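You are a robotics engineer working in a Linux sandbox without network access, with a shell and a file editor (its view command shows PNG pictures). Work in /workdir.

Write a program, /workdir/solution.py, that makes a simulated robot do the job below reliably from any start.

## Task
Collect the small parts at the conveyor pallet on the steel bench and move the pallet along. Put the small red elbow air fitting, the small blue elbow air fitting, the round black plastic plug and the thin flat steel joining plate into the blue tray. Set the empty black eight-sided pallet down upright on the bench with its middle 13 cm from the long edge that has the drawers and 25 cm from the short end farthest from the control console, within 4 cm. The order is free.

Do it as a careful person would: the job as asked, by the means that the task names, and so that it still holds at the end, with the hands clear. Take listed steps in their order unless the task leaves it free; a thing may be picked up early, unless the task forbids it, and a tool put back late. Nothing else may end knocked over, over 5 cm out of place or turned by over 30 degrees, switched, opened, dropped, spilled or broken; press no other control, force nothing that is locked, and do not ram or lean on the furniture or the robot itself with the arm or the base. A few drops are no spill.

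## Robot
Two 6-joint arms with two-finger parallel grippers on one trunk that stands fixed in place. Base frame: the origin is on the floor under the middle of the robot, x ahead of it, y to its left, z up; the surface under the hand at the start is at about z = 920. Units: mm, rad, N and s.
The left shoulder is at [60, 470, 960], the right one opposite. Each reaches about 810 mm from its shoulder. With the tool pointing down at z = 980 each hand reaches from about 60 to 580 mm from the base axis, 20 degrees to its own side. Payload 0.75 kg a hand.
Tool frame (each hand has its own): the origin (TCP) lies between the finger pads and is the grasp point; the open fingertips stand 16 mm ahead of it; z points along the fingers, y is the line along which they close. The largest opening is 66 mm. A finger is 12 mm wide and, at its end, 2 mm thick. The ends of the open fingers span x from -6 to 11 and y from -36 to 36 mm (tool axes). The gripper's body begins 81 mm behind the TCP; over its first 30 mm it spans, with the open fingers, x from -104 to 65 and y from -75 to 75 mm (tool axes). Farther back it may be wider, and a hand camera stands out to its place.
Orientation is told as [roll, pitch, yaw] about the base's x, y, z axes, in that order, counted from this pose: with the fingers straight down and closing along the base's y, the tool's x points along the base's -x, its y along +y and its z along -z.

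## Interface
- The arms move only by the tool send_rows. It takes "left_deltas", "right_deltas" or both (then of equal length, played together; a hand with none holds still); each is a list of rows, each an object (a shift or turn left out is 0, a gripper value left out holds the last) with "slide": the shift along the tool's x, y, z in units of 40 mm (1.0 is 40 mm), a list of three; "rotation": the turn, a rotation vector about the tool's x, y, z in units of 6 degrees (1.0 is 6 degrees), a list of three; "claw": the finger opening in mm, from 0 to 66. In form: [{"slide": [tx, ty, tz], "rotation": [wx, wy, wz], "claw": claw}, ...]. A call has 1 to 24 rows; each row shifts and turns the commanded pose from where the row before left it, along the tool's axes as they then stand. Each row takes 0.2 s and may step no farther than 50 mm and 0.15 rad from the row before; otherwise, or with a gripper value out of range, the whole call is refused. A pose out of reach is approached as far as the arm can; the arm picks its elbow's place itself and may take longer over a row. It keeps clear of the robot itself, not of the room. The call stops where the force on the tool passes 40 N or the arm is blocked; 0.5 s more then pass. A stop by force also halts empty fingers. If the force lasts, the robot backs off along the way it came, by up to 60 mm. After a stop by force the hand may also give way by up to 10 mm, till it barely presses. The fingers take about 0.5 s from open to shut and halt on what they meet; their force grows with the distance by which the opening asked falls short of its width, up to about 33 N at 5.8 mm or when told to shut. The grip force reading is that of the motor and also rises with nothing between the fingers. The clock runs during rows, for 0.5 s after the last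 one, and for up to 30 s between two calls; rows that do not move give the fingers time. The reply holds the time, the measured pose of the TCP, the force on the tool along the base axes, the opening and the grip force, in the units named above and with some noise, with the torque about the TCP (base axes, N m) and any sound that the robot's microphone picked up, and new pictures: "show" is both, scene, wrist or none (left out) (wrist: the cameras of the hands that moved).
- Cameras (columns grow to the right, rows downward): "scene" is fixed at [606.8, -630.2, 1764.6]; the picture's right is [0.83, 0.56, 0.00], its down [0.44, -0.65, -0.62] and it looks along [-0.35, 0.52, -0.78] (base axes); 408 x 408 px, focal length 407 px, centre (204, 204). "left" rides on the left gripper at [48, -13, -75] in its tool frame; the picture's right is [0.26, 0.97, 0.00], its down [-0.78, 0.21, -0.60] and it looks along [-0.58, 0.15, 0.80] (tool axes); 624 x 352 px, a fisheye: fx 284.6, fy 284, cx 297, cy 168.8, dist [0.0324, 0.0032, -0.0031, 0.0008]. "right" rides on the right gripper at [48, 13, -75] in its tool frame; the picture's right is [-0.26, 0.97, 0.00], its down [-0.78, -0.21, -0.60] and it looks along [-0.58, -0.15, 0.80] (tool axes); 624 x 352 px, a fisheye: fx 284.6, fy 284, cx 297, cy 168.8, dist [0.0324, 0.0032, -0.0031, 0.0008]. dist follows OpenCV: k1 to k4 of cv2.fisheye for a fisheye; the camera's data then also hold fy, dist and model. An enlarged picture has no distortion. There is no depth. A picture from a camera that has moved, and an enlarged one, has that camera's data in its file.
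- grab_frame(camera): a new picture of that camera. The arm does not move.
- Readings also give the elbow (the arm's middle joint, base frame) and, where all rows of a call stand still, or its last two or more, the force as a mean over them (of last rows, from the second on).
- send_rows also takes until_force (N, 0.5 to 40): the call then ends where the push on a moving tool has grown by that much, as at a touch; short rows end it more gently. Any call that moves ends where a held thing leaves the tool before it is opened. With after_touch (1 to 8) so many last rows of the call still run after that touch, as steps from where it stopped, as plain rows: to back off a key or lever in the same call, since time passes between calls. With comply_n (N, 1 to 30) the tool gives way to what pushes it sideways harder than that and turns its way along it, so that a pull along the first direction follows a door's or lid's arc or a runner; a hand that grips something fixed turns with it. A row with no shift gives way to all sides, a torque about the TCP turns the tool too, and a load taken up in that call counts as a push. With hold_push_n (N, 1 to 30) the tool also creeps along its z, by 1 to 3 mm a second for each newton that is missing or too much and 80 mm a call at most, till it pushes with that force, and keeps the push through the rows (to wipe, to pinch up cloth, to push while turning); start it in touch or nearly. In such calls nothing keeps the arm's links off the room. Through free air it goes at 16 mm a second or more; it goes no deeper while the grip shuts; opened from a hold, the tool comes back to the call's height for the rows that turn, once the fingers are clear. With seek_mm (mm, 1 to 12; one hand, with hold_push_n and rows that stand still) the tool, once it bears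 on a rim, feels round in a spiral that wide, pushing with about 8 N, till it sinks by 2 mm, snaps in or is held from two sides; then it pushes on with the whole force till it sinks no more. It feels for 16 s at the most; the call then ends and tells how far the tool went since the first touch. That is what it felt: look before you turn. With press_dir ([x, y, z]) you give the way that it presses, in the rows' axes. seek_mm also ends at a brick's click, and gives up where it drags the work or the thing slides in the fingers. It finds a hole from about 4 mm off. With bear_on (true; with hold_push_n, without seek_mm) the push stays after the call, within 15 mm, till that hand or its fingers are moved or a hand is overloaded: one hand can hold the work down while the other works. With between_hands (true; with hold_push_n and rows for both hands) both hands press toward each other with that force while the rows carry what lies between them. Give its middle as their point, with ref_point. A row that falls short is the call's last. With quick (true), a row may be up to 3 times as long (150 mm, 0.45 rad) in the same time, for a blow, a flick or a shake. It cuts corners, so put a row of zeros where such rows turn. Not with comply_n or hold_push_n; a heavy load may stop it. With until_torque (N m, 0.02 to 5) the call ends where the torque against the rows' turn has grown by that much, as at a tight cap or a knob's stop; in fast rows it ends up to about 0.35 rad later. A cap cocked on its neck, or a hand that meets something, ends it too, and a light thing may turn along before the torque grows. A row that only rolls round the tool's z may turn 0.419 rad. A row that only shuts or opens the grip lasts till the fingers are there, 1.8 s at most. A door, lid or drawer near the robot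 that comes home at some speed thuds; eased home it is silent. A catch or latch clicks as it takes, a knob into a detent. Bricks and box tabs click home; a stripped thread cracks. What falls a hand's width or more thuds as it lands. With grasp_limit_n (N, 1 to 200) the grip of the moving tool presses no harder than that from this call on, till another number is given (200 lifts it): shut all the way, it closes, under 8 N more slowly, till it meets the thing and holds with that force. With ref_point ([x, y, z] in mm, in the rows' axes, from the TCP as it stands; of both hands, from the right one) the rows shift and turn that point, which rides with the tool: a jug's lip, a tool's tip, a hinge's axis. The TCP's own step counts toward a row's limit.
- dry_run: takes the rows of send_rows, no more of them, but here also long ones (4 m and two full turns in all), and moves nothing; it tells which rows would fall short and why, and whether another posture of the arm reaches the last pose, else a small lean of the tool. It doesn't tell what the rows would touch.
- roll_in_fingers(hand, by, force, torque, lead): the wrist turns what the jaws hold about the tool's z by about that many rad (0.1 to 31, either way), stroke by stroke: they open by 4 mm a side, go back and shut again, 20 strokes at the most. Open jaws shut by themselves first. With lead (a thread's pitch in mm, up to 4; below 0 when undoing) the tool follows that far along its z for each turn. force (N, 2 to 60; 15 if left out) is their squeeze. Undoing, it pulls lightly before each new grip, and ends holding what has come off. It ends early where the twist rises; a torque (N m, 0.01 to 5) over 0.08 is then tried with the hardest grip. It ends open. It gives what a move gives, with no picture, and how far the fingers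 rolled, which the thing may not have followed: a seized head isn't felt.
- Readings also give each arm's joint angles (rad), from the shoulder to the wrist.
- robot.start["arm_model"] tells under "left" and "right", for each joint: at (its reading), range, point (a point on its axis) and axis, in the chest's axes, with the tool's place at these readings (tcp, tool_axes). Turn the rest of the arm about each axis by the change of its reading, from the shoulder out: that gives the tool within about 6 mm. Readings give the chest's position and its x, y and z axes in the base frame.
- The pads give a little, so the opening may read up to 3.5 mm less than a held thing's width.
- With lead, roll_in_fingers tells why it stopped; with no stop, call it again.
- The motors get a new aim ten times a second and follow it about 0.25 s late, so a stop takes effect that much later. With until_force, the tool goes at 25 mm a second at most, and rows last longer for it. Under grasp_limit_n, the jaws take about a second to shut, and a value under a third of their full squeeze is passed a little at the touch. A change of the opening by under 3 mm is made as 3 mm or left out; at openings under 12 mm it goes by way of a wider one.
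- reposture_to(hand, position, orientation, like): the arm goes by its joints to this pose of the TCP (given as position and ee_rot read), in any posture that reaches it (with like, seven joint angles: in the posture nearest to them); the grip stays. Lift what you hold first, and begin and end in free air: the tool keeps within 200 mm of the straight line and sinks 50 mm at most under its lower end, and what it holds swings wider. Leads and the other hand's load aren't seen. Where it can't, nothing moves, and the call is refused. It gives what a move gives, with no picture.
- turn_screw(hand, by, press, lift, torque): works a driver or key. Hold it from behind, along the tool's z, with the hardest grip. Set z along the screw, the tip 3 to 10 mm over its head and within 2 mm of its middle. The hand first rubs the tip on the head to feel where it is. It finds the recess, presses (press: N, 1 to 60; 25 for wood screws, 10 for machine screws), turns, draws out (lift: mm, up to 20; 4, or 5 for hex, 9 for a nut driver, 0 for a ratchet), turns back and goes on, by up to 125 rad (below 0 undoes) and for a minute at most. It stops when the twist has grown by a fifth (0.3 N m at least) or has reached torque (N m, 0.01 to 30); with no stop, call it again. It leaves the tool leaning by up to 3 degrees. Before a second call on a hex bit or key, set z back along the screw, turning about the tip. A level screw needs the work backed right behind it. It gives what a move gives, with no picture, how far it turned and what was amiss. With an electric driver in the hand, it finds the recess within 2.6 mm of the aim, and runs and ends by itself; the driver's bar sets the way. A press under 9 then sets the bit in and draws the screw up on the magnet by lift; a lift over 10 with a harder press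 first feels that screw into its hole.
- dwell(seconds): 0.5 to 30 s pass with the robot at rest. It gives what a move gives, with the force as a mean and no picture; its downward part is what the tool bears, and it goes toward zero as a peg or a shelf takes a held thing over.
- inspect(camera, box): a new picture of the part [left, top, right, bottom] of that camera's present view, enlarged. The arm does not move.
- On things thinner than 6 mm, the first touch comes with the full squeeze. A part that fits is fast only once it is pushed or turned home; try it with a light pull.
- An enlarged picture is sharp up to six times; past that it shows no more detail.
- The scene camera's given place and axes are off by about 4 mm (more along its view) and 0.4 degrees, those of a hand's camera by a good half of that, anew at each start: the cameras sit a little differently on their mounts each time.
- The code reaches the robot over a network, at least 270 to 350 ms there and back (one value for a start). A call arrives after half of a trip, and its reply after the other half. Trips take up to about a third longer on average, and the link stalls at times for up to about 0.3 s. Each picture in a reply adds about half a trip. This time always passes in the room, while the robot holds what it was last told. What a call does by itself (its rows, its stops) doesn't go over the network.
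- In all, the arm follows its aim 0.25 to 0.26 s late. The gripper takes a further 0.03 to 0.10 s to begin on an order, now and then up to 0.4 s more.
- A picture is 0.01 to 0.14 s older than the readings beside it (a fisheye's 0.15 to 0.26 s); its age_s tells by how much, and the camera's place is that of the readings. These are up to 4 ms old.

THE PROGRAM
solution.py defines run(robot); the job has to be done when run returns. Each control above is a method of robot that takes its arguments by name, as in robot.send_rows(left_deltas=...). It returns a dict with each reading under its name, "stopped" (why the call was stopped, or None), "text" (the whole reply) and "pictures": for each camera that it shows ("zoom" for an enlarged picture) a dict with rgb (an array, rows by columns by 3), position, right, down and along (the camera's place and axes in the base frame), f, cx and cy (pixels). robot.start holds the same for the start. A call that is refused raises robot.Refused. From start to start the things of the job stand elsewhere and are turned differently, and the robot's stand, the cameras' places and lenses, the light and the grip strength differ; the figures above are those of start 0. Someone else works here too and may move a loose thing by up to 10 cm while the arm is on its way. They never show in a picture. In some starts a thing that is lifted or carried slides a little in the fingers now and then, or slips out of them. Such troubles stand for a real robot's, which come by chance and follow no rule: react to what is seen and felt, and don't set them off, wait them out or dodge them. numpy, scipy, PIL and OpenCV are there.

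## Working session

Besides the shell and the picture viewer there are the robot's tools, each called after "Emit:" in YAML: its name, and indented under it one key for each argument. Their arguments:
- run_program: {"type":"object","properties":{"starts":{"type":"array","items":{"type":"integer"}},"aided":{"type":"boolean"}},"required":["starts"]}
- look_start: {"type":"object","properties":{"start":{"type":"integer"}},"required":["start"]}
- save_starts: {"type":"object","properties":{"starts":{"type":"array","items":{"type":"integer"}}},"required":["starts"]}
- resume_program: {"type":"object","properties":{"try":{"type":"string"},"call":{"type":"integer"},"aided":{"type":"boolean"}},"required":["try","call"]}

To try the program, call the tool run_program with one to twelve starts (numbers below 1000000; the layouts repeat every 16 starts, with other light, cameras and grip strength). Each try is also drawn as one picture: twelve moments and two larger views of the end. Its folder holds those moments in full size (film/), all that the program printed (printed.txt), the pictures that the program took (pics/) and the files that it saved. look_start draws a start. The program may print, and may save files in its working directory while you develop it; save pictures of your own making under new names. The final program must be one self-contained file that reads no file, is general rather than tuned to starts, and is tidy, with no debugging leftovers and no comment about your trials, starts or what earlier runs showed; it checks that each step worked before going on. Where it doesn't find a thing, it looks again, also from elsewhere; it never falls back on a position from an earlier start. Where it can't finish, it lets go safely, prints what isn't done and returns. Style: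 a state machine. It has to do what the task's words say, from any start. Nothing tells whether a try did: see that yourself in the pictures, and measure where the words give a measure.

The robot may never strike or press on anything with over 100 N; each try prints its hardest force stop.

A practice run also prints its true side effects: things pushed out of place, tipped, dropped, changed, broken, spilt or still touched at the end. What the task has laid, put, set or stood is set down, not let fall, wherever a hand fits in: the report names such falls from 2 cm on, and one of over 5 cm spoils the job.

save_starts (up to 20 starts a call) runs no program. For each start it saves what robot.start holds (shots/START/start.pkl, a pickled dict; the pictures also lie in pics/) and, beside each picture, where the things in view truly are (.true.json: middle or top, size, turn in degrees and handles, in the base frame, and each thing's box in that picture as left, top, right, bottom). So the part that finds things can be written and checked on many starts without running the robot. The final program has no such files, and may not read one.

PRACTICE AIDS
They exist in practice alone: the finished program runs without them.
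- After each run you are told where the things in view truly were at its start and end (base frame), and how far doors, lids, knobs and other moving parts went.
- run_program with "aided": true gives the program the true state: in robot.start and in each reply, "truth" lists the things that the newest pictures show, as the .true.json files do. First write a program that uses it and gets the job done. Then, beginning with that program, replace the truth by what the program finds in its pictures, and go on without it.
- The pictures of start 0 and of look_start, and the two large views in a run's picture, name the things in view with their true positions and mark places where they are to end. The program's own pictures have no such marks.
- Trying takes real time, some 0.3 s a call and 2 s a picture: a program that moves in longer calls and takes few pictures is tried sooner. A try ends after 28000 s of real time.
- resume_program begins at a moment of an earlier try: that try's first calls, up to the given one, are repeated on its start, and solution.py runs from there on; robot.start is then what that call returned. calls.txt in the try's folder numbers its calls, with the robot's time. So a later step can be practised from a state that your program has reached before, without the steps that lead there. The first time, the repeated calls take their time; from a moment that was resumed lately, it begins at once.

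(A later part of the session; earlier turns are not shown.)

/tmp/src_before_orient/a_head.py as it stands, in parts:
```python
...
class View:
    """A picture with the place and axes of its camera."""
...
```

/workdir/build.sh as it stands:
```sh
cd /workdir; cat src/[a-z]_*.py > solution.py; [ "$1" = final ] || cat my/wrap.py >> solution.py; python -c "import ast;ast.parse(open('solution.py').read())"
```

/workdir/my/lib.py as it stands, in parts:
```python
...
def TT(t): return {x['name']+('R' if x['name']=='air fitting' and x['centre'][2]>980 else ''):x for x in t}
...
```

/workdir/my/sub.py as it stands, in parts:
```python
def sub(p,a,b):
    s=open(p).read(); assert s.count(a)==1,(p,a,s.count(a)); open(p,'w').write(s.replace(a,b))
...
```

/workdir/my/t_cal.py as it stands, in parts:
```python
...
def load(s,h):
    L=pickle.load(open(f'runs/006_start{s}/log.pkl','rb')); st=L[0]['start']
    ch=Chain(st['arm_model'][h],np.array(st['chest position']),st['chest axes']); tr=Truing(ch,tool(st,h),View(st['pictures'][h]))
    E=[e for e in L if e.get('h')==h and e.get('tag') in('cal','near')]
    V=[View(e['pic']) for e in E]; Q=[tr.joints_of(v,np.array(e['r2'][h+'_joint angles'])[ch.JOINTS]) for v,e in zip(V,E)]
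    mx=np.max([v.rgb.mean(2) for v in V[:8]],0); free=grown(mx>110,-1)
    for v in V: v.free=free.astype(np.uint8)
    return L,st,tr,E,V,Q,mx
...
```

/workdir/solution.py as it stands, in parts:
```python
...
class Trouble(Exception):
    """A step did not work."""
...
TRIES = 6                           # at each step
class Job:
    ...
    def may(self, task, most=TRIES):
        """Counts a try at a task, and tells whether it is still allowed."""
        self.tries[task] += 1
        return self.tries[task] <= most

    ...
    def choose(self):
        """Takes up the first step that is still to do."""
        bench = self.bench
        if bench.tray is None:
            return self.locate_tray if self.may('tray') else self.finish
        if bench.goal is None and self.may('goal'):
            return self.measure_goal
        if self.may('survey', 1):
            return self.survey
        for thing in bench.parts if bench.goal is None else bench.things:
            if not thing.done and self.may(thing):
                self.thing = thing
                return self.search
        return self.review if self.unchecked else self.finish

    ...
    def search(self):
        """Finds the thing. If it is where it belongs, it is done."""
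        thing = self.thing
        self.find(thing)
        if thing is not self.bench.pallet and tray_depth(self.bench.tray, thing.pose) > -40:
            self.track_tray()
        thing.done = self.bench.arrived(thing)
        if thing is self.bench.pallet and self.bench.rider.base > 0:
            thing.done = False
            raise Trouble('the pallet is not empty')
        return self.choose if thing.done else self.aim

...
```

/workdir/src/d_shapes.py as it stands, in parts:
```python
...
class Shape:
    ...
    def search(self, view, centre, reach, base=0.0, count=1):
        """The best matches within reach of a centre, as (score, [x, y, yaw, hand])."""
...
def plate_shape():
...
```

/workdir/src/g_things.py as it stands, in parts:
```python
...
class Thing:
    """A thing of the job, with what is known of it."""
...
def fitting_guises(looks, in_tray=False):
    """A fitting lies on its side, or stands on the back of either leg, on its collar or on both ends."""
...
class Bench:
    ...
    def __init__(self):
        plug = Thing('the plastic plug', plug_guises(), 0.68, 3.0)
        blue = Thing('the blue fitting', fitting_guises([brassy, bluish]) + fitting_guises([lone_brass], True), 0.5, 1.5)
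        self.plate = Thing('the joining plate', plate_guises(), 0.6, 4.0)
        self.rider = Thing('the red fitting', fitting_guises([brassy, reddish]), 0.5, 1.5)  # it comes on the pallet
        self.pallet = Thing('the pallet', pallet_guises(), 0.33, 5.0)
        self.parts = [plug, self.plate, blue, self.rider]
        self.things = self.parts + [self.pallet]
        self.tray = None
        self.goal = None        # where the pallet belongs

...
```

```bash
cd /workdir; cat src/a_head.py src/b_tray.py src/e_bench.py
```

```text
"""Collects four small parts into the blue tray and moves the pallet along the bench.

Each arm first learns its true pose by looking at the tray from several sides. Every
thing is then found with the scene camera, measured with the hand's camera just before
it is gripped, carried low, set down and checked. Units: mm, rad, N; base frame.
"""
from collections import Counter, namedtuple
from functools import cache
from itertools import product

import cv2
import numpy as np
from scipy.ndimage import binary_erosion, maximum_filter1d, median_filter
from scipy.optimize import least_squares
from scipy.spatial.transform import Rotation

BENCH = 920.0                      # height of the bench top
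UP = np.array([0.0, 0.0, 1.0])
FINGERS_DOWN = np.diag([-1.0, 1.0, -1.0])
TIP = np.array([4.0, 0.0, 16.0])   # middle of the fingertips, tool frame
OPEN = 66.0
HOVER = 32.0                       # the last look at a thing is from this high over its grip
SAFE = 125.0                       # fingertips this high pass over all that is on the bench

TRAY_HALF = np.array([160.0, 110.0])
TRAY_WALL = np.array([[0.0, 19.0], [-1.5, 21.0], [-0.3, 3.0], [-2.5, 0.5]])  # outward, height
TRAY_FLOOR, TRAY_RIM = 3.0, 22.0


# ---------------------------------------------------------------- geometry

def turn(vector):
    """Rotation matrix of a rotation vector."""
    return cv2.Rodrigues(np.asarray(vector, float))[0]


def turn_between(first, second):
    """Rotation vector (base axes) that takes one orientation to another."""
    return Rotation.from_matrix(second @ first.T).as_rotvec()


def heading(angle):
    return np.array([np.cos(angle), np.sin(angle)])


def bearing(vector):
    return np.arctan2(vector[1], vector[0])


def wrap(angle, period=2 * np.pi):
    return (angle + period / 2) % period - period / 2


def at(xy, height):
    """The point at this height above the bench."""
    return np.array([xy[0], xy[1], BENCH + height])


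def to_local(pose, xy):
    """Points in the axes of a thing that stands at pose = (x, y, yaw)."""
    return (np.asarray(xy)[..., :2] - pose[:2]) @ turn(UP * pose[2])[:2, :2]


def to_world(pose, xy):
    return np.asarray(xy) @ turn(UP * pose[2])[:2, :2].T + pose[:2]


class Chain:
    """Kinematics of one arm, from the model that the robot gives."""

    JOINTS = [0, 1, 3, 4, 5, 6]

    def __init__(self, model, chest, chest_axes):
        axes = np.array(chest_axes).T
        self.zero = np.array(model['at'])[self.JOINTS]
        self.limits = np.array(model['range'])[self.JOINTS]
        self.points = np.array(model['point'])[self.JOINTS] @ axes.T + chest
        self.axes = np.array(model['axis'])[self.JOINTS] @ axes.T
        self.axes /= np.linalg.norm(self.axes, axis=1, keepdims=True)
        self.tcp = axes @ model['tcp'] + chest
        self.tool = Rotation.from_matrix(axes @ np.array(model['tool_axes']).T).as_matrix()

    def forward(self, q):
        """Position, orientation and Jacobian of the tool."""
        rot, shift, axes, points = np.eye(3), np.zeros(3), [], []
        for axis, point, angle in zip(self.axes, self.points, q - self.zero):
            axes.append(rot @ axis)
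            points.append(rot @ point + shift)
            rot = rot @ turn(axis * angle)
            shift = points[-1] - rot @ point
        position = rot @ self.tcp + shift
        axes = np.array(axes)
        return position, rot @ self.tool, np.vstack([np.cross(axes, position - points).T, axes.T])

    def inverse(self, position, rot, q):
        """Joint angles near q that reach the pose, or None."""
        q = np.array(q, float)
        for _ in range(30):
            here, now, jacobian = self.forward(q)
            error = np.r_[position - here, turn_between(now, rot)]
            if np.abs(error * [1, 1, 1, 300, 300, 300]).max() < 0.01:
                return q
            step = np.linalg.lstsq(jacobian, error, rcond=None)[0]
            q += step / max(1.0, np.abs(step).max() / 0.4)
        return None


# ---------------------------------------------------------------- pictures

class View:
    """A picture with the place and axes of its camera."""

    def __init__(self, picture):
        self.lens = picture
        self.position = np.array(picture['position'], float)
        axes = np.array([picture['right'], picture['down'], picture['along']], float).T
        self.axes = Rotation.from_matrix(axes).as_matrix()
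        self.fisheye = picture.get('model') == 'fisheye'
        self.focal = np.array([picture['f'], picture.get('fy', picture['f'])], float)
        self.centre = np.array([picture['cx'], picture['cy']], float) - 0.5
        self.rgb = balanced(picture['rgb'])
        self.free = np.ones(self.rgb.shape[:2], np.uint8)  # 0 where the view is hidden
        if self.fisheye:
            rows, columns = np.indices(self.free.shape)
            self.free[np.hypot(columns - self.centre[0], rows - self.centre[1]) > 1.07 * self.focal[0]] = 0

    def bend(self, angle):
        k = self.lens['dist']
        return angle * np.polyval([k[3], k[2], k[1], k[0], 1.0], angle * angle)

    def pixels(self, rays):
        """Pixels of directions given in the camera's axes."""
        if self.fisheye:
            side = np.hypot(rays[..., 0], rays[..., 1]) + 1e-9
            scale = self.bend(np.minimum(np.arctan2(side, rays[..., 2]), 1.6)) / side
        else:
            scale = 1.0 / np.maximum(rays[..., 2], 1e-3)
        return rays[..., :2] * scale[..., None] * self.focal + self.centre

    def project(self, points):
        return self.pixels((np.asarray(points) - self.position) @ self.axes)

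    def rays(self, pixels):
        """Unit directions, in the camera's axes, of pixels."""
        flat = (np.asarray(pixels, float) - self.centre) / self.focal
        radius = np.linalg.norm(flat, axis=-1, keepdims=True) + 1e-9
        if self.fisheye:
            angle = radius.copy()
            for _ in range(6):
                angle *= radius / self.bend(angle)
        else:
            angle = np.arctan(radius)
        return np.concatenate([flat / radius * np.sin(angle), np.cos(angle)], axis=-1)

    def ground(self, pixels, height):
        """Where the pixels' rays meet the level plane at this height above the bench."""
        rays = self.rays(pixels) @ self.axes.T
        reach = (BENCH + height - self.position[2]) / np.minimum(rays[..., 2:], -1e-3)
        return (self.position + rays * reach)[..., :2]


def balanced(rgb):
    """The picture as floats, with the camera's colour cast taken out."""
    rgb = np.asarray(rgb, np.float32)
    sample = rgb[::3, ::3].reshape(-1, 3)
    high, low = sample.max(axis=1), sample.min(axis=1)
    grey = sample[(low > 70) & (high < 250) & (high - low < 0.2 * high)]
    if len(grey) < 200:
        return rgb
    cast = np.median(grey / grey.mean(axis=1, keepdims=True), axis=0)
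    return np.minimum(rgb / cast, 255.0 / cast.max()).astype(np.float32)


def blobs(mask, least=1):
    """The connected parts of a mask with at least so many pixels, largest first."""
    count, labels, stats, _ = cv2.connectedComponentsWithStats(mask.astype(np.uint8))
    order = sorted(range(1, count), key=lambda i: -stats[i, cv2.CC_STAT_AREA])
    return [labels == i for i in order if stats[i, cv2.CC_STAT_AREA] >= least]


def grown(mask, by):
    size = 2 * int(round(abs(by))) + 1
    disc = cv2.getStructuringElement(cv2.MORPH_ELLIPSE, (size, size))
    return (cv2.dilate if by > 0 else cv2.erode)(mask.astype(np.uint8), disc) > 0


def sample(image, pixels):
    pixels = np.asarray(pixels, np.float32)
    flat = pixels.reshape(len(pixels), -1, 2)
    values = cv2.remap(image, flat[..., 0], flat[..., 1], cv2.INTER_LINEAR)
    return values.reshape(pixels.shape[:-1] + image.shape[2:])


class Plan:
    """A view from straight above of a square at some height over the bench."""

    def __init__(self, view, centre, half, height, step):
        self.view, self.height, self.step = view, height, step
        self.corner = np.asarray(centre[:2], float) - half
        side = np.arange(0, 2 * half, step)
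        self.xy = np.stack(np.meshgrid(side, side), axis=-1) + self.corner
        pixels = view.project(np.dstack([self.xy, np.full(self.xy.shape[:2], BENCH + height)]))
        self.rgb = sample(view.rgb, pixels)
        self.seen = grown(sample(view.free.astype(np.float32), pixels) > 0.99, -2)

    def smooth(self, image, millimetres):
        return cv2.GaussianBlur(image.astype(np.float32), (0, 0), millimetres / self.step)

    def offsets(self, model, xy, yaw):
        """Where a thing's points (own axes, height over the bench) show, from its middle."""
        points = np.c_[to_world(np.r_[xy, yaw], model[:, :2]), BENCH + model[:, 2]]
        eye = self.view.position
        reach = (BENCH + self.height - eye[2]) / (points[:, 2:] - eye[2])
        return (eye + (points - eye) * reach)[:, :2] - xy


# ---------------------------------------------------------------- the tray

def blue_mask(rgb):
    red, green, blue = np.moveaxis(cv2.GaussianBlur(rgb, (0, 0), 0.7), 2, 0)
    return (blue - red > np.maximum(28, 0.19 * blue)) & (blue > green + 8)


def tray_outline(view, tray, count=90):
    """Rays (camera axes) to the outer rim of the blue patches that lie about the tray's pose."""
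    mask = np.zeros(view.free.shape, bool)
    for blob in blobs(blue_mask(view.rgb) & (view.free > 0), 500):
        pixels = np.argwhere(blob)[::20, ::-1]
        inside = np.abs(to_local(tray, view.ground(pixels, 10))) < TRAY_HALF + 20
        if inside.all(axis=1).mean() > 0.5:
            mask |= blob
    contours = cv2.findContours(mask.astype(np.uint8), cv2.RETR_EXTERNAL, cv2.CHAIN_APPROX_NONE)[0]
    if not contours:
        return np.zeros((0, 3))
    pixels = np.vstack(contours)[:, 0]
    places = view.ground(pixels, 15).astype(np.float32)
    hull = cv2.convexHull(places)
    outer = np.array([cv2.pointPolygonTest(hull, place.tolist(), True) < 12 for place in places])
    clear = grown(np.pad(view.free, 1), -4)[1:-1, 1:-1]
    pixels = pixels[outer & clear[pixels[:, 1], pixels[:, 0]]]
    return view.rays(pixels[::max(5, len(pixels) // count)])


def outline_misfit(rays, position, tray):
    """Angle by which each ray (base axes) passes outside the tray's silhouette."""
    walls = np.array([heading(tray[2] + k * np.pi / 2) for k in range(4)])
    outward = np.tile(TRAY_HALF, 2)[:, None] + TRAY_WALL[:, 0] - (walls @ (position[:2] - tray[:2]))[:, None]
    limit = np.arctan2(outward, position[2] - BENCH - TRAY_WALL[:, 1]).max(axis=1)
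    across, down = rays[:, :2] @ walls.T, -rays[:, 2:]
    return (across * np.cos(limit) - down * np.sin(limit)).max(axis=1)


def fit_tray(view, tray):
    """The tray's pose near a guess, and the share of its outline that agrees with it."""
    rays = tray_outline(view, tray, 200) @ view.axes.T
    if len(rays) < 25:
        return tray, 0.0
    guess = tray

    def misfit(pose):
        return np.r_[outline_misfit(rays, view.position, pose) * view.focal[0], (pose - guess) / [20, 20, 0.1]]
    for scale in (10, 1.5):
        tray = least_squares(misfit, tray, loss='cauchy', f_scale=scale, x_scale=[1, 1, 0.01]).x
    return tray, np.mean(np.abs(misfit(tray)) < 2.5)


def find_tray(view, guesses=()):
    """The tray's pose (x, y, yaw) from a picture that shows most of it, or None."""
    fits = [(None, 0.45)] + [fit_tray(view, guess) for guess in guesses]
    for blob in blobs(blue_mask(view.rgb) & (view.free > 0), 500)[:4]:
        points = view.ground(np.argwhere(blob)[::3, ::-1], 15).astype(np.float32)
        centre, size, angle = cv2.minAreaRect(points)
        if 200 < max(size) < 400 and 120 < min(size) < 280 and centre[0] > 200:
            fits += [fit_tray(view, np.r_[centre, np.radians(angle + quarter)]) for quarter in (0, 90)]
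    return max(fits, key=lambda fit: fit[1])[0]


def tray_gap(first, second):
    """About how far the tray's rim goes from one pose to another."""
    return np.linalg.norm(first[:2] - second[:2]) + 120 * abs(wrap(first[2] - second[2], np.pi))


def tray_depth(tray, xy):
    """How far points lie inside the tray's rim (below zero: outside)."""
    return (TRAY_HALF - np.abs(to_local(tray, xy))).min(axis=-1)


# ---------------------------------------------------------------- the bench

def first_edge(view, start, outward, span):
    """The first sharp, straight line met on the way outward from a point on the bench.

    It is looked for across a span (left of the way) and given as (distance, skew), or None.
    """
    step = 1.5
    along, across = np.meshgrid(np.arange(0, 480, step), np.arange(*span, 3.0))
    skews = np.radians(np.arange(-6, 6.1, 0.5))
    shade = np.log(view.rgb + 10)
    strengths = []
    for skew in skews:
        xy = to_world(np.r_[start, outward], np.dstack([along - across * np.tan(skew), across]))
        pixels = view.project(np.dstack([xy, np.full(along.shape, BENCH)]))
        seen = grown(sample(view.free.astype(np.float32), pixels) > 0.99, -3)
        strip = cv2.blur(sample(shade, pixels), (1, 3))
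        jump = np.roll(strip, 2, axis=1) - np.roll(strip, -2, axis=1)
        jump = np.ma.median(np.ma.array(jump, mask=np.dstack([~seen] * 3)), axis=0).filled(0)
        jump -= median_filter(jump, (15, 1))
        strengths.append(np.abs(jump).max(axis=1) * (seen.mean(axis=0) > 0.35))
    strengths = np.array(strengths)[:, 3:-3]
    sharp = np.flatnonzero(strengths.max(axis=0) > 0.03)
    if not len(sharp):
        return None
    near = strengths[:, sharp[0]:sharp[0] + 10]
    skew, place = np.unravel_index(near.argmax(), near.shape)
    return (3 + sharp[0] + place) * step, skews[skew]


def bench_corner(view, start):
    """The corner of the bench's front edge and its left end, as (x, y, yaw), or None."""
    end = first_edge(view, start, np.pi / 2, (-110, 50))
    if end is None:
        return None
    start = start + [0, end[0]]
    front = first_edge(view, start, np.pi, (15, 175))
    if front is None:
        return None
    yaw = (end[1] + front[1]) / 2
    return np.r_[start - front[0] * heading(yaw), yaw]
```

```bash
cd /workdir; cat src/f_arm.py; cat my/wrap.py my/drop.py my/sub.py; cat my/t_scene.py
```

```text
# ---------------------------------------------------------------- an arm

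class Trouble(Exception):
    """A step did not work."""


WRIST = 200.0       # from the TCP back to the wrist's middle
TOUCH = 14.0        # an upward force that is more than the joints' friction
FINGER_HULL = np.array([[-5, -3, 19], [13, -3, 19], [13, 5, 19], [-12, -4, -62], [21, 30, -38],
                        [27, 60, -45], [-10, 90, -62], [-30, 50, -74]], float)


def posture(yaw, lean=(0.0, 0.0)):
    """The tool turned by yaw, its fingers leaning along a level vector (rad)."""
    return turn([lean[1], -lean[0], 0.0]) @ turn(UP * yaw) @ FINGERS_DOWN


def attitude(rot):
    """Yaw and lean of an orientation: the inverse of posture."""
    lean = heading(bearing(rot[:, 2])) * np.arccos(np.clip(-rot[2, 2], -1, 1))
    return bearing(-(turn([-lean[1], lean[0], 0.0]) @ rot)[:, 0]), lean


@cache
def hand_points(opening):
    """Points on the fingers, the gripper's body and its camera, from the fingertips' middle."""
    fingers = [[x, side * (opening / 2 + out), z] for side in (-1, 1) for x in (-1, 4, 9)
               for z, thick in ((16, 2), (8, 6), (0, 10), (-10, 15), (-22, 21), (-36, 44))
               for out in (0, thick / 2, thick)]
    body = [[x, y, -81] for x in np.linspace(-104, 65, 14) for y in np.linspace(-75, 75, 13)]
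    camera = [[x, y, -62] for x in (35, 50, 65) for y in np.linspace(-36, 36, 7)]
    return np.array(fingers + body + camera, float) - TIP


def enlarge(robot, camera, whole, pixel, half):
    """An enlarged picture of a square that is kept within the camera's whole picture."""
    size = np.array(whole.free.shape[::-1])
    half = min(half, size.min() / 2)
    pixel = np.clip(pixel, half, size - half)
    box = [int(v) for v in np.r_[pixel - half, pixel + half]]
    return View(robot.inspect(camera=camera, box=box)['pictures']['zoom'])


class Arm:
    """One arm. Poses are true ones: the middle of the fingertips, and the tool's axes."""

    def __init__(self, robot, name):
        start = robot.start
        self.robot, self.name = robot, name
        self.side = 1 if name == 'left' else -1
        self.chain = Chain(start['arm_model'][name], start['chest position'], start['chest axes'])
        self.shoulder = self.chain.points[1]
        self.whole = View(start['pictures'][name])
        self.command = self.reading(start)
        self.truing = Truing(self.chain, self.command, self.whole)
        self.trued = self.parked = False
        self.held = None            # the width of what the fingers hold
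        self.note(start)

    # ---- readings

    def reading(self, reply):
        rot = Rotation.from_euler('xyz', reply[self.name + '_ee_rot']).as_matrix()
        return np.array(reply[self.name + '_position'], float), rot @ FINGERS_DOWN

    def note(self, reply):
        """Takes in a reply's readings, and checks that what was held still is."""
        told = np.array(reply[self.name + '_joint angles'])[Chain.JOINTS]
        exact = self.chain.inverse(*self.reading(reply), told)
        self.joints = told if exact is None else exact
        self.width = reply[self.name + '_grip_width']
        self.push = reply[self.name + '_ft_force'][2]
        position, self.rot = self.truing.tool(self.joints)
        self.tip = position + self.rot @ TIP
        if reply['stopped']:
            self.command = self.reading(reply)
        if self.held and self.width < 0.5 * self.held:
            self.held = None
            raise Trouble('it slipped out of the fingers')

    def rest(self):
        """Waits till the hand is still."""
        for _ in range(4):
            before = self.tip
            self.note(self.robot.dwell(seconds=0.5))
            if np.linalg.norm(self.tip - before) < 0.6:
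                break

    def view(self, point=None, reach=0.0):
        """The camera's whole picture, or an enlarged one of what lies within reach of a point."""
        self.rest()
        if point is None:
            view = View(self.robot.grab_frame(camera=self.name)['pictures'][self.name])
        else:
            eye, axes = self.truing.camera(self.joints)
            half = self.whole.focal[0] * reach / np.linalg.norm(point - eye)
            view = enlarge(self.robot, self.name, self.whole, self.whole.pixels((point - eye) @ axes), half)
        joints = self.truing.joints_of(view, self.joints)
        self.joints = self.joints if joints is None else joints
        view.position, view.axes = self.truing.camera(self.joints)
        shift, axes = self.truing.on_mount(self.truing.errors)
        for side in (-1, 1):
            hull = (FINGER_HULL + [0, self.width / 2, 0]) * [1, side, 1]
            pixels = np.clip(view.pixels((hull - shift) @ axes), -20000, 20000).astype(np.int32)
            cv2.fillConvexPoly(view.free, cv2.convexHull(pixels), 0)
        return view

    # ---- reach

    def outward(self, point):
        """The bearing of a point from the shoulder."""
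        return bearing(point[:2] - self.shoulder[:2])

    def strain(self, tip, rot):
        """How awkward a pose is: 0 at ease, 1 or more near the arm's limits, inf beyond."""
        stretch = np.linalg.norm(tip - rot @ (TIP + [0, 0, WRIST]) - self.shoulder)
        twist = abs(wrap(bearing(rot[:, 1]) - np.pi / 2 - self.outward(tip)))
        if stretch > 592 or twist > 2.7:
            return np.inf
        return (max(0.0, stretch - 520) / 50) ** 2 + (twist / 3) ** 2

    def solve(self, tip, rot):
        """The joint readings at a true pose, or None where the arm can't take it."""
        out = self.outward(tip)
        guess = [-self.side * out, 0.3, 1.3, 0.0, 1.4, self.side * wrap(attitude(rot)[0] - out)]
        true = self.chain.inverse(tip - rot @ TIP, rot, guess)
        if true is None:
            return None
        joints = true - self.truing.offsets(self.truing.lever(true), self.truing.errors)
        low, high = self.chain.limits.T
        return joints if np.all((joints > low + 0.05) & (joints < high - 0.05)) else None

    def order(self, tip, rot):
        """The pose to command for a true pose."""
        joints = self.solve(tip, rot)
        if joints is None:
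            raise Trouble(f'the {self.name} arm does not reach {np.round(tip)}')
        return self.chain.forward(joints)[:2]

    def viewpoint(self, point, distance, twist):
        """A pose, leaning no more than it must, from which the camera sees a point clearly."""
        out = self.outward(point)
        for lean in np.arange(0.0, 0.85, 0.1):
            rot = posture(out + twist, lean * heading(out))
            tip = point - rot @ [-30, 0, distance]
            tip[2] = max(tip[2], BENCH + SAFE)
            if self.strain(tip, rot) < 0.6 and self.solve(tip, rot) is not None:
                return tip, rot
        return None

    # ---- motion

    def between(self, first, last, pace):
        """Poses along the straight way from one pose to another, the wrist turning the open way."""
        ends = []
        for position, rot in (first, last):
            yaw, lean = attitude(rot)
            out = self.outward(position)
            ends.append(np.r_[position, out + wrap(yaw - out), lean])
        change = ends[1] - ends[0]
        count = max(np.linalg.norm(change[:3]) / pace, (abs(change[3]) + np.linalg.norm(change[4:])) * 185 / pace, 1)
        return [(p[:3], posture(p[3], p[4:])) for p in np.linspace(*ends, int(np.ceil(count)) + 1)[1:]]

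    def send(self, orders, **more):
        """Plays commanded poses as rows. Gives False if the robot stopped on the way."""
        for first in range(0, len(orders), 24):
            poses = [self.command] + orders[first:first + 24]
            rows = [{'slide': (now.T @ (position - here) / 40).tolist(),
                     'rotation': (np.degrees(now.T @ turn_between(now, rot)) / 6).tolist(), **more}
                    for (here, now), (position, rot) in zip(poses, poses[1:])]
            reply = self.robot.send_rows(**{self.name + '_deltas': rows})
            self.command = poses[-1]
            self.note(reply)
            if reply['stopped']:
                return False
        return True

    def follow(self, poses, pace=24.0):
        """Goes through true poses. Joint friction can pass for a touch, so one stop is no block."""
        self.parked = False
        orders = [self.order(*pose) for pose in poses]
        for _ in range(5):
            before = self.tip
            legs = zip([self.command] + orders, orders)
            if self.send([pose for first, last in legs for pose in self.between(first, last, pace)]):
                return
            if pace < 10 and np.linalg.norm(self.tip - before) < 8:
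                break
            nearest = np.argmin([np.linalg.norm(order[0] - self.command[0]) for order in orders])
            orders, pace = orders[nearest:], min(pace, 9.0)
        raise Trouble(f'the {self.name} arm is blocked')

    def rise(self, height=SAFE):
        """Draws the hand up, and in as far as its reach demands, till the tips are this high."""
        if self.tip[2] > BENCH + height - 12:
            return
        tip = at(self.tip, height)
        while self.strain(tip, self.rot) > 2 and np.linalg.norm(tip[:2] - self.tip[:2]) < 50:
            tip[:2] -= 8 * heading(self.outward(tip))
        self.follow([(self.tip + 0.35 * (tip[2] - self.tip[2]) * UP, self.rot), (tip, self.rot)])

    def travel(self, tip, rot):
        """Goes to a pose by a way that passes over everything on the bench."""
        self.rise()
        self.follow([(tip, rot)])

    def park(self):
        """Takes the arm to its own side, out of the other's way and out of the scene camera's view."""
        if not self.parked:
            out = self.side * 0.8
            self.rise()
            self.follow([(at(self.shoulder[:2] + 240 * heading(out / 4), 220), posture(out / 4)),
                         (at(self.shoulder[:2] + 230 * heading(out), 220), posture(out))])
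            self.parked = True

    def nudge(self, shift, rot):
        """Shifts the command by a small vector and turns it by what is missing to rot."""
        twist = turn_between(self.rot, rot)
        twist *= 0.7 * min(1.0, 0.1 / (np.linalg.norm(twist) + 1e-9))
        position, now = self.command
        turned = turn(twist) @ now
        return self.send([(position + shift + (now - turned) @ TIP, turned)])

    def settle(self, tip, rot, within=0.8):
        """Takes out what the soft joints leave of a move. The hand may stay high, but not sink much."""
        for _ in range(8):
            error = tip - self.tip
            error[2] = error[2] - 4 if error[2] > 9 else 0.0
            if np.linalg.norm(error) < within and np.linalg.norm(turn_between(self.rot, rot)) < 0.025:
                break
            self.nudge(np.clip(0.8 * error, -15, 15), rot)

    def hoist(self, poses, sag):
        """Goes through poses, aiming higher by the joints' sag. Gives the sag as it turned out."""
        for _ in range(4):
            self.follow([(tip + sag * UP, rot) for tip, rot in poses], 15.0)
            poses = poses[-1:]
            low = poses[0][0][2] - self.tip[2]
            sag = np.clip(sag + 0.8 * low, -10, 45)
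            if low < 4:
                break
        return sag

    def glide(self, poses, sag):
        """Lifts a load to the first pose and carries it through the others, two at a time."""
        sag = max(sag, self.hoist(poses[:1], 10.0))
        for first in range(1, len(poses), 2):
            sag = self.hoist(poses[first:first + 2], sag)

    def lower(self, tip, rot):
        """Goes down to a pose, or till the hand is lightly borne. Gives the height that is left.

        A bent arm is stiff and feels a touch. A stretched one is soft, and only stays behind.
        """
        lost = 0.0
        for _ in range(35):
            error = tip - self.tip
            if error[2] > -0.8 or lost > 19:
                break
            step = np.clip(-0.6 * error[2], 2.5, 10.0)
            before = self.tip[2]
            went = self.nudge(np.r_[np.clip(0.5 * error[:2], -2, 2), -step], rot)
            sunk = before - self.tip[2]
            if not went or (self.push > TOUCH and sunk < 0.5 * step):
                break
            lost = lost + step - sunk if sunk < 0.2 * step else 0.0
        left = self.tip[2] - tip[2]
        for _ in range(4):
            if self.push > TOUCH:
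                self.nudge(2.0 * UP, rot)
        return left

    def ease(self):
        """Takes the push off what the hand bears on: draws up till the hand begins to follow."""
        floor = self.tip[2]
        for _ in range(10):
            if self.tip[2] > floor + 1.0 or not self.nudge(3.0 * UP, self.rot):
                break

    def fingers(self, opening):
        """Opens or shuts the fingers. A stop by force halts them, so they may have to be told again."""
        self.held = None
        for _ in range(3):
            if self.send([self.command], claw=float(min(opening, OPEN))):
                break


# ---- development wrapper
import pickle as _pk, time as _tm
_N={'the plastic plug':'plastic plug','the joining plate':'joining plate','the blue fitting':'air fitting','the red fitting':'air fitting','the pallet':'conveyor pallet'}
class _Spy:
    def __init__(s,robot): s.r=robot; s.start=robot.start; s.Refused=robot.Refused; s.n=0; s.t=0; s.truth=None; s.log=open('log.txt','w'); s.views=[]; s.zs=[]
    def __getattr__(s,name):
        def f(**k):
            r=getattr(s.r,name)(**k); s.n+=1; s.t=r.get('t',s.t)
            if r.get('truth'): s.truth=r['truth']
            if r.get('stopped'): s.say('STOP',r['stopped'][:110])
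            if name=='send_rows':
                h='left' if 'left_deltas' in k else 'right'; s.last=r; s.force=r[h+'_ft_force']
            return r
        return f
    def say(s,*a): print(f'[{s.n} {s.t:.0f}s]',*a,file=s.log,flush=True)
def run(robot):
    np.set_printoptions(precision=1,suppress=True,linewidth=200)
    spy=_Spy(robot)
    def trace(cls,name,show):
        f=getattr(cls,name)
        def g(self,*a,**k):
            try: r=f(self,*a,**k)
            except Exception as e: spy.say(name,'RAISED',repr(e)[:150]); raise
            m=show(self,a,r)
            if m is not None: spy.say(name,m)
            return r
        g.__name__=name; setattr(cls,name,g)
    def seen(j,a,r):
        if r is None: return f'{a[0].name} none at {a[1]}'
        c=[np.array(t['centre']) for t in spy.truth or [] if t['name']==_N[a[0].name]]
        return f'{a[0].name} {r.pose*[1,1,57.3,1]} base {r.base} guise {[g is r.guise for g in a[0].guises].index(True)} err {min([r.pose[:2]-x[:2] for x in c],key=np.linalg.norm) if c else None}'
    def matched(b,a,r):
        spy.views.append(dict(n=spy.n,name=a[1].name,lens=a[0].lens,position=a[0].position,axes=a[0].axes,free=np.packbits(a[0].free),centre=a[2],reach=a[3])) if a[0].free.shape[0]>500 else 0
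        return f'{a[1].name} {[round(float(m[0]),2) for m in r]}' if a[0].free.shape[0]>500 else None
    trace(Job,'spot',seen); trace(Bench,'matches',matched)
    trace(Job,'scan',lambda j,a,r:{t.name:np.round(t.leads).tolist() for t in a[0]})
    trace(Truing,'fit',lambda t,a,r:f'{r[0]*[1,1,57.3]} {np.round(r[1],2).tolist()} {t.errors*np.r_[[1000]*9,1,1,1,[1000]*4]}')
    trace(Job,'measure_goal',lambda j,a,r:j.bench.goal); trace(Job,'track_tray',lambda j,a,r:j.bench.tray*[1,1,57.3])
    trace(Bench,'choose',lambda b,a,r:r and f'{r.tip} yaw {attitude(r.rot)[0]:.2f} lean {r.lean} roll {r.roll} w {r.grip.width} strain {a[0].strain(r.tip,r.rot):.1f}')
    trace(Arm,'nudge',lambda m,a,r:f'   {a[0]} -> {m.tip} f {spy.force}')
    trace(Arm,'settle',lambda m,a,r:f'{m.tip-a[0]} rot {turn_between(a[1],m.rot)*57.3}')
    trace(Arm,'lower',lambda m,a,r:f'{m.tip-a[0]} z {m.tip[2]-920:.1f} rot {turn_between(a[1],m.rot)*57.3} f {spy.force}')
    trace(Arm,'glide',lambda m,a,r:f'{m.tip-a[0][-1][0]} w {m.width} z {[int(z) for z in spy.zs]}'); trace(Bench,'plan_way',lambda b,a,r:(spy.zs.clear(),f'{[int(p[0][2]-920) for p in r[::2]]}')[1]); trace(Arm,'follow',lambda m,a,r:spy.zs.append(m.tip[2]-920))
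    trace(Arm,'ease',lambda m,a,r:f'z {m.tip[2]-920:.1f}')
    trace(Arm,'fingers',lambda m,a,r:f'{a[0]:.0f} -> {m.width} at {m.tip}')
    for n in ('search','aim','grip','carry','release','recover'): trace(Job,n,lambda j,a,r:'-> '+r.__name__)
    trace(Job,'true_up',lambda j,a,r:None); trace(Job,'locate_tray',lambda j,a,r:None)
    try: Job(spy).run()
    finally:
        for v in spy.views: v['lens']={**v['lens'],'rgb':cv2.imencode('.jpg',v['lens']['rgb'],[1,96])[1]}
        _pk.dump(spy.views,open('views.pkl','wb')); print(f'calls {spy.n} t {spy.t:.0f} cpu {_tm.process_time():.0f}')


# ---- development: drops on the way
_glide=Arm.glide; _init=Job.__init__; _J=[]; _dropped=set()
_rng=np.random.default_rng()
def _keep(self,robot): _init(self,robot); _J.append(self)
Job.__init__=_keep
def _dropping(self,poses,sag):
    j=_J[0]; t=j.thing
    if t in _dropped: return _glide(self,poses,sag)
    _dropped.add(t)
    mids=[p[0]+p[1]@(j.hold.rot.T@(at(t.pose,t.base)-j.hold.tip)) for p in poses]
    if t is j.bench.pallet: val=np.linspace(0,1,len(poses)); d=_rng.uniform(0.05,0.95); what='share'
    elif t is j.bench.rider and _rng.random()<0.75: val=np.linalg.norm(np.array(mids)[:,:2]-mids[0][:2],axis=1); d=_rng.uniform(1,70); what='way'
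    else: val=np.array([tray_depth(j.bench.tray,m) for m in mids]); d=_rng.uniform(-14,12); what='depth'
    k=int(np.argmax(val>d))
    if k<1: return _glide(self,poses,sag)
    f=(d-val[k-1])/(val[k]-val[k-1]); last=(poses[k-1][0]*(1-f)+poses[k][0]*f,poses[k][1])
    _glide(self,poses[:k]+[last],sag)
    self.fingers(self.width+8); self.rest()
    raise Trouble(f'dropped {t.name} at {what} {d:.1f}')
Arm.glide=_dropping
def sub(p,a,b):
    s=open(p).read(); assert s.count(a)==1,(p,a,s.count(a)); open(p,'w').write(s.replace(a,b))
F,G,H='src/f_arm.py','src/g_things.py','src/h_job.py'
exec(open('my/lib.py').read())
S={'air fitting':(fitting_shape(bluish),0),'air fittingR':(fitting_shape(reddish),64),'plastic plug':(plug_shape(),0),'joining plate':(plate_shape(),0),'conveyor pallet':(pallet_shape(),0)}
for n in sys.argv[1:] or S:
  sh,base=S[n]; print(n); t=time.time()
  for s in (17,22,24,30,36,43):
    L=pickle.load(open(f'runs/006_start{s}/log.pkl','rb')); E=[e for e in L if e.get('tag')=='tile']; T=TT(L[0]['start']['truth'])
    for e in E: T.update(TT(e['T']))
    P=np.array(T[n]['centre'][:2]); R=[]
    for e,c in zip(E,([380,-400],[380,-220],[560,-400],[560,-220],T['conveyor pallet']['centre'][:2])):
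        R+=sh.search(View(e['pic']),np.array(c,float),130,base,2)
    good=[r for r in R if np.hypot(*(r[1][:2]-P))<20]; bad=[r for r in R if np.hypot(*(r[1][:2]-P))>=20]
    g=max(good,key=lambda r:r[0]) if good else None; b=max(bad,key=lambda r:r[0]) if bad else None
    print(s,g and ('%.2f'%g[0],g[1][:2]-P,round(np.degrees(wrap(g[1][2]-np.radians(T[n]['yaw']),sh.period)))),'bad',b and ('%.2f'%b[0],b[1][:2]))
  print('%.1fs'%(time.time()-t))
```

```bash
cd /workdir; cat my/lib.py; python - <<'E'
exec(open('my/sub.py').read())
sub(G,"""        blue = Thing('the blue fitting', fitting_guises([brassy, bluish]) + fitting_guises([lone_brass], True), 0.5, 1.5)
""","""        blue = Thing('the blue fitting', fitting_guises([brassy, bluish]) + fitting_guises([lone_brass], True),
                     0.5, 1.5)
""")
E
sh build.sh final
cat > my/t_scene2.py <<'E'
exec(open('my/lib.py').read())
sh=plate_shape()
for s in (17,22,24,30,36,43):
    L=pickle.load(open(f'runs/006_start{s}/log.pkl','rb')); E=[e for e in L if e.get('tag')=='tile']; T=TT(L[0]['start']['truth'])
    for e in E: T.update(TT(e['T']))
    n='joining plate'
    P=np.array(T[n]['centre'][:2]); R=[]
    for e,c in zip(E,([380,-400],[380,-220],[560,-400],[560,-220],T['conveyor pallet']['centre'][:2])):
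        R+=sh.search(View(e['pic']),np.array(c,float),130,0,2)
    good=[r for r in R if np.hypot(*(r[1][:2]-P))<20]; bad=sorted([r for r in R if np.hypot(*(r[1][:2]-P))>=20],key=lambda r:-r[0])
    g=max(good,key=lambda r:r[0]) if good else None
    print(s,g and ('%.2f'%g[0],g[1][:2]-P),'bad',[('%.2f'%b[0],np.round(b[1][:2])) for b in bad[:3]])
E
python my/t_scene2.py
```

```text
import sys,pickle,time,glob; sys.path.insert(0,'my')
for f in sorted(glob.glob('src/[a-z]_*.py')): exec(open(f).read())
from sheet import sheet
np.set_printoptions(precision=1,suppress=True,linewidth=200)
def tool(r,h): return np.array(r[h+'_position']),Rotation.from_euler('xyz',r[h+'_ee_rot']).as_matrix()@FINGERS_DOWN
def TT(t): return {x['name']+('R' if x['name']=='air fitting' and x['centre'][2]>980 else ''):x for x in t}
def asview(d):
    v=View.__new__(View); v.__dict__=d; return v
17 ('0.80', array([3.4, 3.9])) bad [('0.48', array([ 345., -277.])), ('0.47', array([366., 226.])), ('0.43', array([ 366., -280.]))]
22 ('0.77', array([ 8.9, -0.6])) bad [('0.56', array([ 680., -146.])), ('0.48', array([ 605., -458.])), ('0.47', array([ 373., -442.]))]
24 ('0.75', array([ -2.6, -10.1])) bad [('0.47', array([ 347., -485.])), ('0.45', array([ 322., -341.])), ('0.44', array([ 651., -207.]))]
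30 ('0.76', array([-9.6,  0.4])) bad [('0.46', array([ 301., -390.])), ('0.42', array([394., 132.])), ('0.42', array([ 660., -247.]))]
36 ('0.84', array([-9.6, -4.6])) bad [('0.42', array([ 268., -263.])), ('0.42', array([ 577., -292.])), ('0.37', array([ 586., -220.]))]
43 ('0.72', array([-2.6, -4.6])) bad [('0.47', array([ 585., -184.])), ('0.44', array([ 263., -497.])), ('0.43', array([ 261., -257.]))]
```

```bash
cd /workdir; python - <<'E'
exec(open('my/sub.py').read())
sub(H,'''        """Takes up the first step that is still to do."""''','''        """Takes up a step that is still to do. One that has failed twice waits for the others."""''')
sub(H,'''        for thing in bench.parts if bench.goal is None else bench.things:
            if not thing.done and self.may(thing):
                self.thing = thing
                return self.search
        return self.review''','''        pallet_free = bench.goal is not None and bench.rider.base == 0
        waiting = [thing for thing in (bench.things if pallet_free else bench.parts)
                   if not thing.done and self.tries[thing] < TRIES]
        if waiting:
            self.thing = min(waiting, key=lambda thing: self.tries[thing] // 2)
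            self.tries[self.thing] += 1
            return self.search
        return self.review''')
sub(H,'''        if thing is self.bench.pallet and self.bench.rider.base > 0:
            thing.done = False
            raise Trouble('the pallet is not empty')
''','')
E
sh build.sh; cat my/drop.py >> solution.py; awk 'length>120' src/*.py
```

```text
(no output)
```

Emit:
run_program:
  starts: [404,405,413,412]
  aided: true

```text
start 404: the program ran to its end; ended at 1629 s after 728 calls; force stops 0; side effects: air fitting was let fall 3 cm into its place; picture: runs/024_start404/film.png
truly, at the start (base frame, mm): air fitting middle [378.0, 132.0, 991.0], turned -151.0 degrees; hub tray middle [405.0, -140.0, 931.0], turned 180.0 degrees; air fitting middle [378.0, -431.0, 927.0], turned 148.0 degrees; plastic plug middle [276.0, -361.0, 923.0], turned 102.0 degrees; joining plate middle [415.0, -364.0, 921.0], turned -91.0 degrees; conveyor pallet middle [378.0, 129.0, 952.0], turned -151.0 degrees; bench front strip top [375.0, -500.0, 920.0], turned 180.0 degrees; fittings drawer middle [398.0, -280.0, 783.0], slid to 0.0 (shut 0.0, open 320.0); sponge middle [570.0, -525.0, 936.0]; start button middle [546.0, -622.0, 1001.0], slid to -0.0 (shut 0.0, open 4.0)
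truly, at the end (base frame, mm): air fitting middle [291.0, -73.0, 931.0], turned -164.0 degrees; hub tray middle [404.0, -139.0, 931.0], turned 180.0 degrees; air fitting middle [317.0, -344.0, 934.0], turned -174.0 degrees; plastic plug middle [301.0, -206.0, 927.0], turned 132.0 degrees; joining plate middle [403.0, -198.0, 925.0], turned -85.0 degrees; conveyor pallet middle [382.0, 247.0, 952.0], turned -152.0 degrees; bench front strip top [375.0, -500.0, 920.0], turned 180.0 degrees; reset button middle [546.0, -807.0, 1001.0], slid to -0.0 (shut 0.0, open 4.0); speed switch middle [616.0, -630.0, 1005.0], turned to 0.0 degrees (shut 0.0, open 90.0); push button middle [546.0, -868.0, 1001.0], slid to -0.0 (shut 0.0, open 4.0); mode switch middle [616.0, -707.0, 1005.0], turned to 0.0 degrees (shut 0.0, open 90.0); sponge middle [570.0, -525.0, 936.0]; gate switch middle [616.0, -784.0, 1005.0], turned to 0.0 degrees (shut 0.0, open 90.0)
truly, parts that move: fittings drawer slides from 0 (shut) to 320 (open) mm: 0 at the start, 0 to 0 on the way, 0 at the end; start button slides from 0 (shut) to 4 (open) mm: -0 at the start, -0 to -0 on the way, -0 at the end; stop button slides from 0 (shut) to 4 (open) mm: -0 at the start, -0 to -0 on the way, -0 at the end; jog button slides from 0 (shut) to 4 (open) mm: -0 at the start, -0 to -0 on the way, -0 at the end; speed switch turns from 0 (shut) to 90 (open) degrees: 0 at the start, 0 to 0 on the way, 0 at the end; mode switch turns from 0 (shut) to 90 (open) degrees: 0 at the start, 0 to 0 on the way, 0 at the end; tools drawer slides from 0 (shut) to 320 (open) mm: 0 at the start, 0 to 0 on the way, 0 at the end; reset button slides from 0 (shut) to 4 (open) mm: -0 at the start, -0 to -0 on the way, -0 at the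 end
carry: dropped the plastic plug at depth 0.3
carry: it slipped out of the fingers
carry: dropped the blue fitting at depth 0.1
search: the blue fitting is not to be found
carry: dropped the red fitting at way 9.0
carry: dropped the pallet at share 0.3
search: the blue fitting is not to be found
Not done: the blue fitting
calls 728 t 1629 cpu 667

start 405: the program ran to its end; ended at 778 s after 465 calls; force stops 0; side effects: none; picture: runs/024_start405/film.png
truly, at the start (base frame, mm): air fitting middle [411.0, 142.0, 991.0], turned -23.0 degrees; hub tray middle [405.0, -90.0, 931.0], turned -180.0 degrees; air fitting middle [366.0, -245.0, 927.0], turned -82.0 degrees; plastic plug middle [339.0, -366.0, 923.0], turned 73.0 degrees; joining plate middle [368.0, -316.0, 921.0], turned -134.0 degrees; conveyor pallet middle [413.0, 144.0, 952.0], turned -23.0 degrees; bench front strip top [375.0, -450.0, 920.0], turned -180.0 degrees; fittings drawer middle [398.0, -230.0, 783.0], slid to 0.0 (shut 0.0, open 320.0); tools drawer middle [398.0, 250.0, 783.0], slid to 0.0 (shut 0.0, open 320.0); sponge middle [570.0, -475.0, 936.0]
truly, at the end (base frame, mm): air fitting middle [297.0, -33.0, 931.0], turned 23.0 degrees; hub tray middle [405.0, -90.0, 931.0], turned -180.0 degrees; air fitting middle [370.0, -139.0, 931.0], turned 47.0 degrees; plastic plug middle [360.0, -177.0, 927.0], turned -88.0 degrees; joining plate middle [318.0, -109.0, 925.0], turned 54.0 degrees; conveyor pallet middle [381.0, 297.0, 952.0], turned -24.0 degrees; bench front strip top [375.0, -450.0, 920.0], turned -180.0 degrees; stop button middle [546.0, -633.0, 1001.0], slid to -0.0 (shut 0.0, open 4.0); jog button middle [546.0, -695.0,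 1001.0], slid to -0.0 (shut 0.0, open 4.0); start button middle [546.0, -572.0, 1001.0], slid to -0.0 (shut 0.0, open 4.0); reset button middle [546.0, -757.0, 1001.0], slid to -0.0 (shut 0.0, open 4.0); push button middle [546.0, -818.0, 1001.0], slid to -0.0 (shut 0.0, open 4.0); mode switch middle [617.0, -656.0, 1005.0], turned to 0.0 degrees (shut 0.0, open 90.0); speed switch middle [617.0, -579.0, 1005.0], turned to 0.0 degrees (shut 0.0, open 90.0); gate switch middle [617.0, -733.0, 1005.0], turned to 0.0 degrees (shut 0.0, open 90.0); sponge middle [570.0, -475.0, 936.0]
truly, parts that move: fittings drawer slides from 0 (shut) to 320 (open) mm: 0 at the start, 0 to 0 on the way, 0 at the end; tools drawer slides from 0 (shut) to 320 (open) mm: 0 at the start, 0 to 0 on the way, 0 at the end; stop button slides from 0 (shut) to 4 (open) mm: -0 at the start, -0 to -0 on the way, -0 at the end; start button slides from 0 (shut) to 4 (open) mm: -0 at the start, -0 to -0 on the way, -0 at the end; mode switch turns from 0 (shut) to 90 (open) degrees: 0 at the start, 0 to 0 on the way, 0 at the end; gate switch turns from 0 (shut) to 90 (open) degrees: 0 at the start, 0 to 0 on the way, 0 at the end; speed switch turns from 0 (shut) to 90 (open) degrees: 0 at the start, 0 to 0 on the way, 0 at the end; jog button slides from 0 (shut) to 4 (open) mm: -0 at the start, -0 to -0 on the way, -0 at the end
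carry: dropped the plastic plug at depth 7.5
carry: dropped the joining plate at depth -6.4
carry: dropped the blue fitting at depth 5.3
carry: dropped the red fitting at way 2.7
carry: dropped the pallet at share 0.6
All parts are in the tray and the pallet is in place.
calls 465 t 778 cpu 135

start 413: the program ran to its end; ended at 1116 s after 595 calls; force stops 0; side effects: plastic plug was let fall 4 cm into its place; picture: runs/024_start413/film.png
truly, at the start (base frame, mm): air fitting middle [421.0, 207.0, 991.0], turned 148.0 degrees; hub tray middle [405.0, -90.0, 931.0], turned 180.0 degrees; air fitting middle [498.0, -293.0, 927.0], turned 129.0 degrees; plastic plug middle [365.0, -265.0, 923.0], turned 158.0 degrees; joining plate middle [342.0, -363.0, 921.0], turned 94.0 degrees; conveyor pallet middle [418.0, 206.0, 952.0], turned 148.0 degrees; bench front strip top [375.0, -450.0, 920.0], turned 180.0 degrees; fittings drawer middle [398.0, -230.0, 783.0], slid to 0.0 (shut 0.0, open 320.0)
truly, at the end (base frame, mm): air fitting middle [379.0, -37.0, 938.0], turned 122.0 degrees; hub tray middle [405.0, -90.0, 931.0], turned 180.0 degrees; air fitting middle [294.0, -75.0, 934.0], turned -121.0 degrees; plastic plug middle [363.0, -125.0, 927.0], turned 166.0 degrees; joining plate middle [292.0, -94.0, 925.0], turned 158.0 degrees; conveyor pallet middle [383.0, 299.0, 952.0], turned 143.0 degrees; bench front strip top [375.0, -450.0, 920.0], turned 180.0 degrees; stop button middle [546.0, -634.0, 1001.0], slid to -0.0 (shut 0.0, open 4.0); reset button middle [546.0, -757.0, 1001.0], slid to -0.0 (shut 0.0, open 4.0); push button middle [546.0, -818.0, 1001.0], slid to -0.0 (shut 0.0, open 4.0); mode switch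 middle [616.0, -657.0, 1005.0], turned to 0.0 degrees (shut 0.0, open 90.0); sponge middle [570.0, -475.0, 936.0]
truly, parts that move: fittings drawer slides from 0 (shut) to 320 (open) mm: 0 at the start, 0 to 0 on the way, 0 at the end; stop button slides from 0 (shut) to 4 (open) mm: -0 at the start, -0 to -0 on the way, -0 at the end; start button slides from 0 (shut) to 4 (open) mm: -0 at the start, -0 to -0 on the way, -0 at the end; mode switch turns from 0 (shut) to 90 (open) degrees: 0 at the start, 0 to 0 on the way, 0 at the end; speed switch turns from 0 (shut) to 90 (open) degrees: 0 at the start, 0 to 0 on the way, 0 at the end; gate switch turns from 0 (shut) to 90 (open) degrees: 0 at the start, 0 to 0 on the way, 0 at the end; tools drawer slides from 0 (shut) to 320 (open) mm: 0 at the start, 0 to 0 on the way, 0 at the end; jog button slides from 0 (shut) to 4 (open) mm: -0 at the start, -0 to -0 on the way, -0 at the end
carry: dropped the plastic plug at depth 11.6
carry: dropped the joining plate at depth 5.8
aim: the joining plate is no longer there
carry: dropped the blue fitting at depth 2.9
carry: dropped the red fitting at way 29.3
aim: the red fitting is no longer there
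carry: dropped the pallet at share 0.6
aim: the red fitting is no longer there
aim: the red fitting is no longer there
All parts are in the tray and the pallet is in place.
calls 595 t 1116 cpu 333

start 412: the program ran to its end; ended at 1182 s after 722 calls; force stops 0; side effects: air fitting was let fall 4 cm into its place; plastic plug was let fall 4 cm into its place; joining plate was let fall 4 cm into its place; picture: runs/024_start412/film.png
truly, at the start (base frame, mm): air fitting middle [527.0, 153.0, 991.0], turned -11.0 degrees; hub tray middle [505.0, -90.0, 931.0], turned -180.0 degrees; air fitting middle [562.0, -393.0, 927.0], turned -122.0 degrees; plastic plug middle [523.0, -307.0, 923.0], turned -39.0 degrees; joining plate middle [448.0, -368.0, 921.0], turned -135.0 degrees; conveyor pallet middle [529.0, 155.0, 952.0], turned -11.0 degrees; bench front strip top [475.0, -450.0, 920.0], turned -180.0 degrees; fittings drawer middle [498.0, -230.0, 783.0], slid to 0.0 (shut 0.0, open 320.0)
truly, at the end (base frame, mm): air fitting middle [421.0, -33.0, 931.0], turned -53.0 degrees; hub tray middle [505.0, -90.0, 931.0], turned 180.0 degrees; air fitting middle [464.0, -170.0, 938.0], turned 13.0 degrees; joining plate middle [430.0, -218.0, 927.0], turned -94.0 degrees; conveyor pallet middle [480.0, 298.0, 952.0], turned -10.0 degrees; bench front strip top [475.0, -450.0, 920.0], turned -180.0 degrees
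truly, parts that move: fittings drawer slides from 0 (shut) to 320 (open) mm: 0 at the start, 0 to 0 on the way, 0 at the end; stop button slides from 0 (shut) to 4 (open) mm: -0 at the start, -0 to -0 on the way, -0 at the end; jog button slides from 0 (shut) to 4 (open) mm: -0 at the start, -0 to -0 on the way, -0 at the end; start button slides from 0 (shut) to 4 (open) mm: -0 at the start, -0 to -0 on the way, -0 at the end; speed switch turns from 0 (shut) to 90 (open) degrees: 0 at the start, 0 to 0 on the way, 0 at the end; mode switch turns from 0 (shut) to 90 (open) degrees: 0 at the start, 0 to 0 on the way, 0 at the end; tools drawer slides from 0 (shut) to 320 (open) mm: 0 at the start, 0 to 0 on the way, 0 at the end; gate switch turns from 0 (shut) to 90 (open) degrees: 0 at the start, 0 to 0 on the way, 0 at the end
aim: the plastic plug is no longer there
carry: dropped the plastic plug at depth -11.1
carry: dropped the joining plate at depth -10.3
aim: there is no room to grip the joining plate
carry: dropped the blue fitting at depth 2.3
carry: dropped the red fitting at way 35.6
carry: dropped the pallet at share 0.6
search: the plastic plug is not to be found
aim: there is no room to grip the joining plate
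aim: there is no room to grip the joining plate
search: the plastic plug is not to be found
aim: there is no room to grip the joining plate
aim: there is no room to grip the joining plate
Not done: the plastic plug, the joining plate
calls 722 t 1182 cpu 182
```

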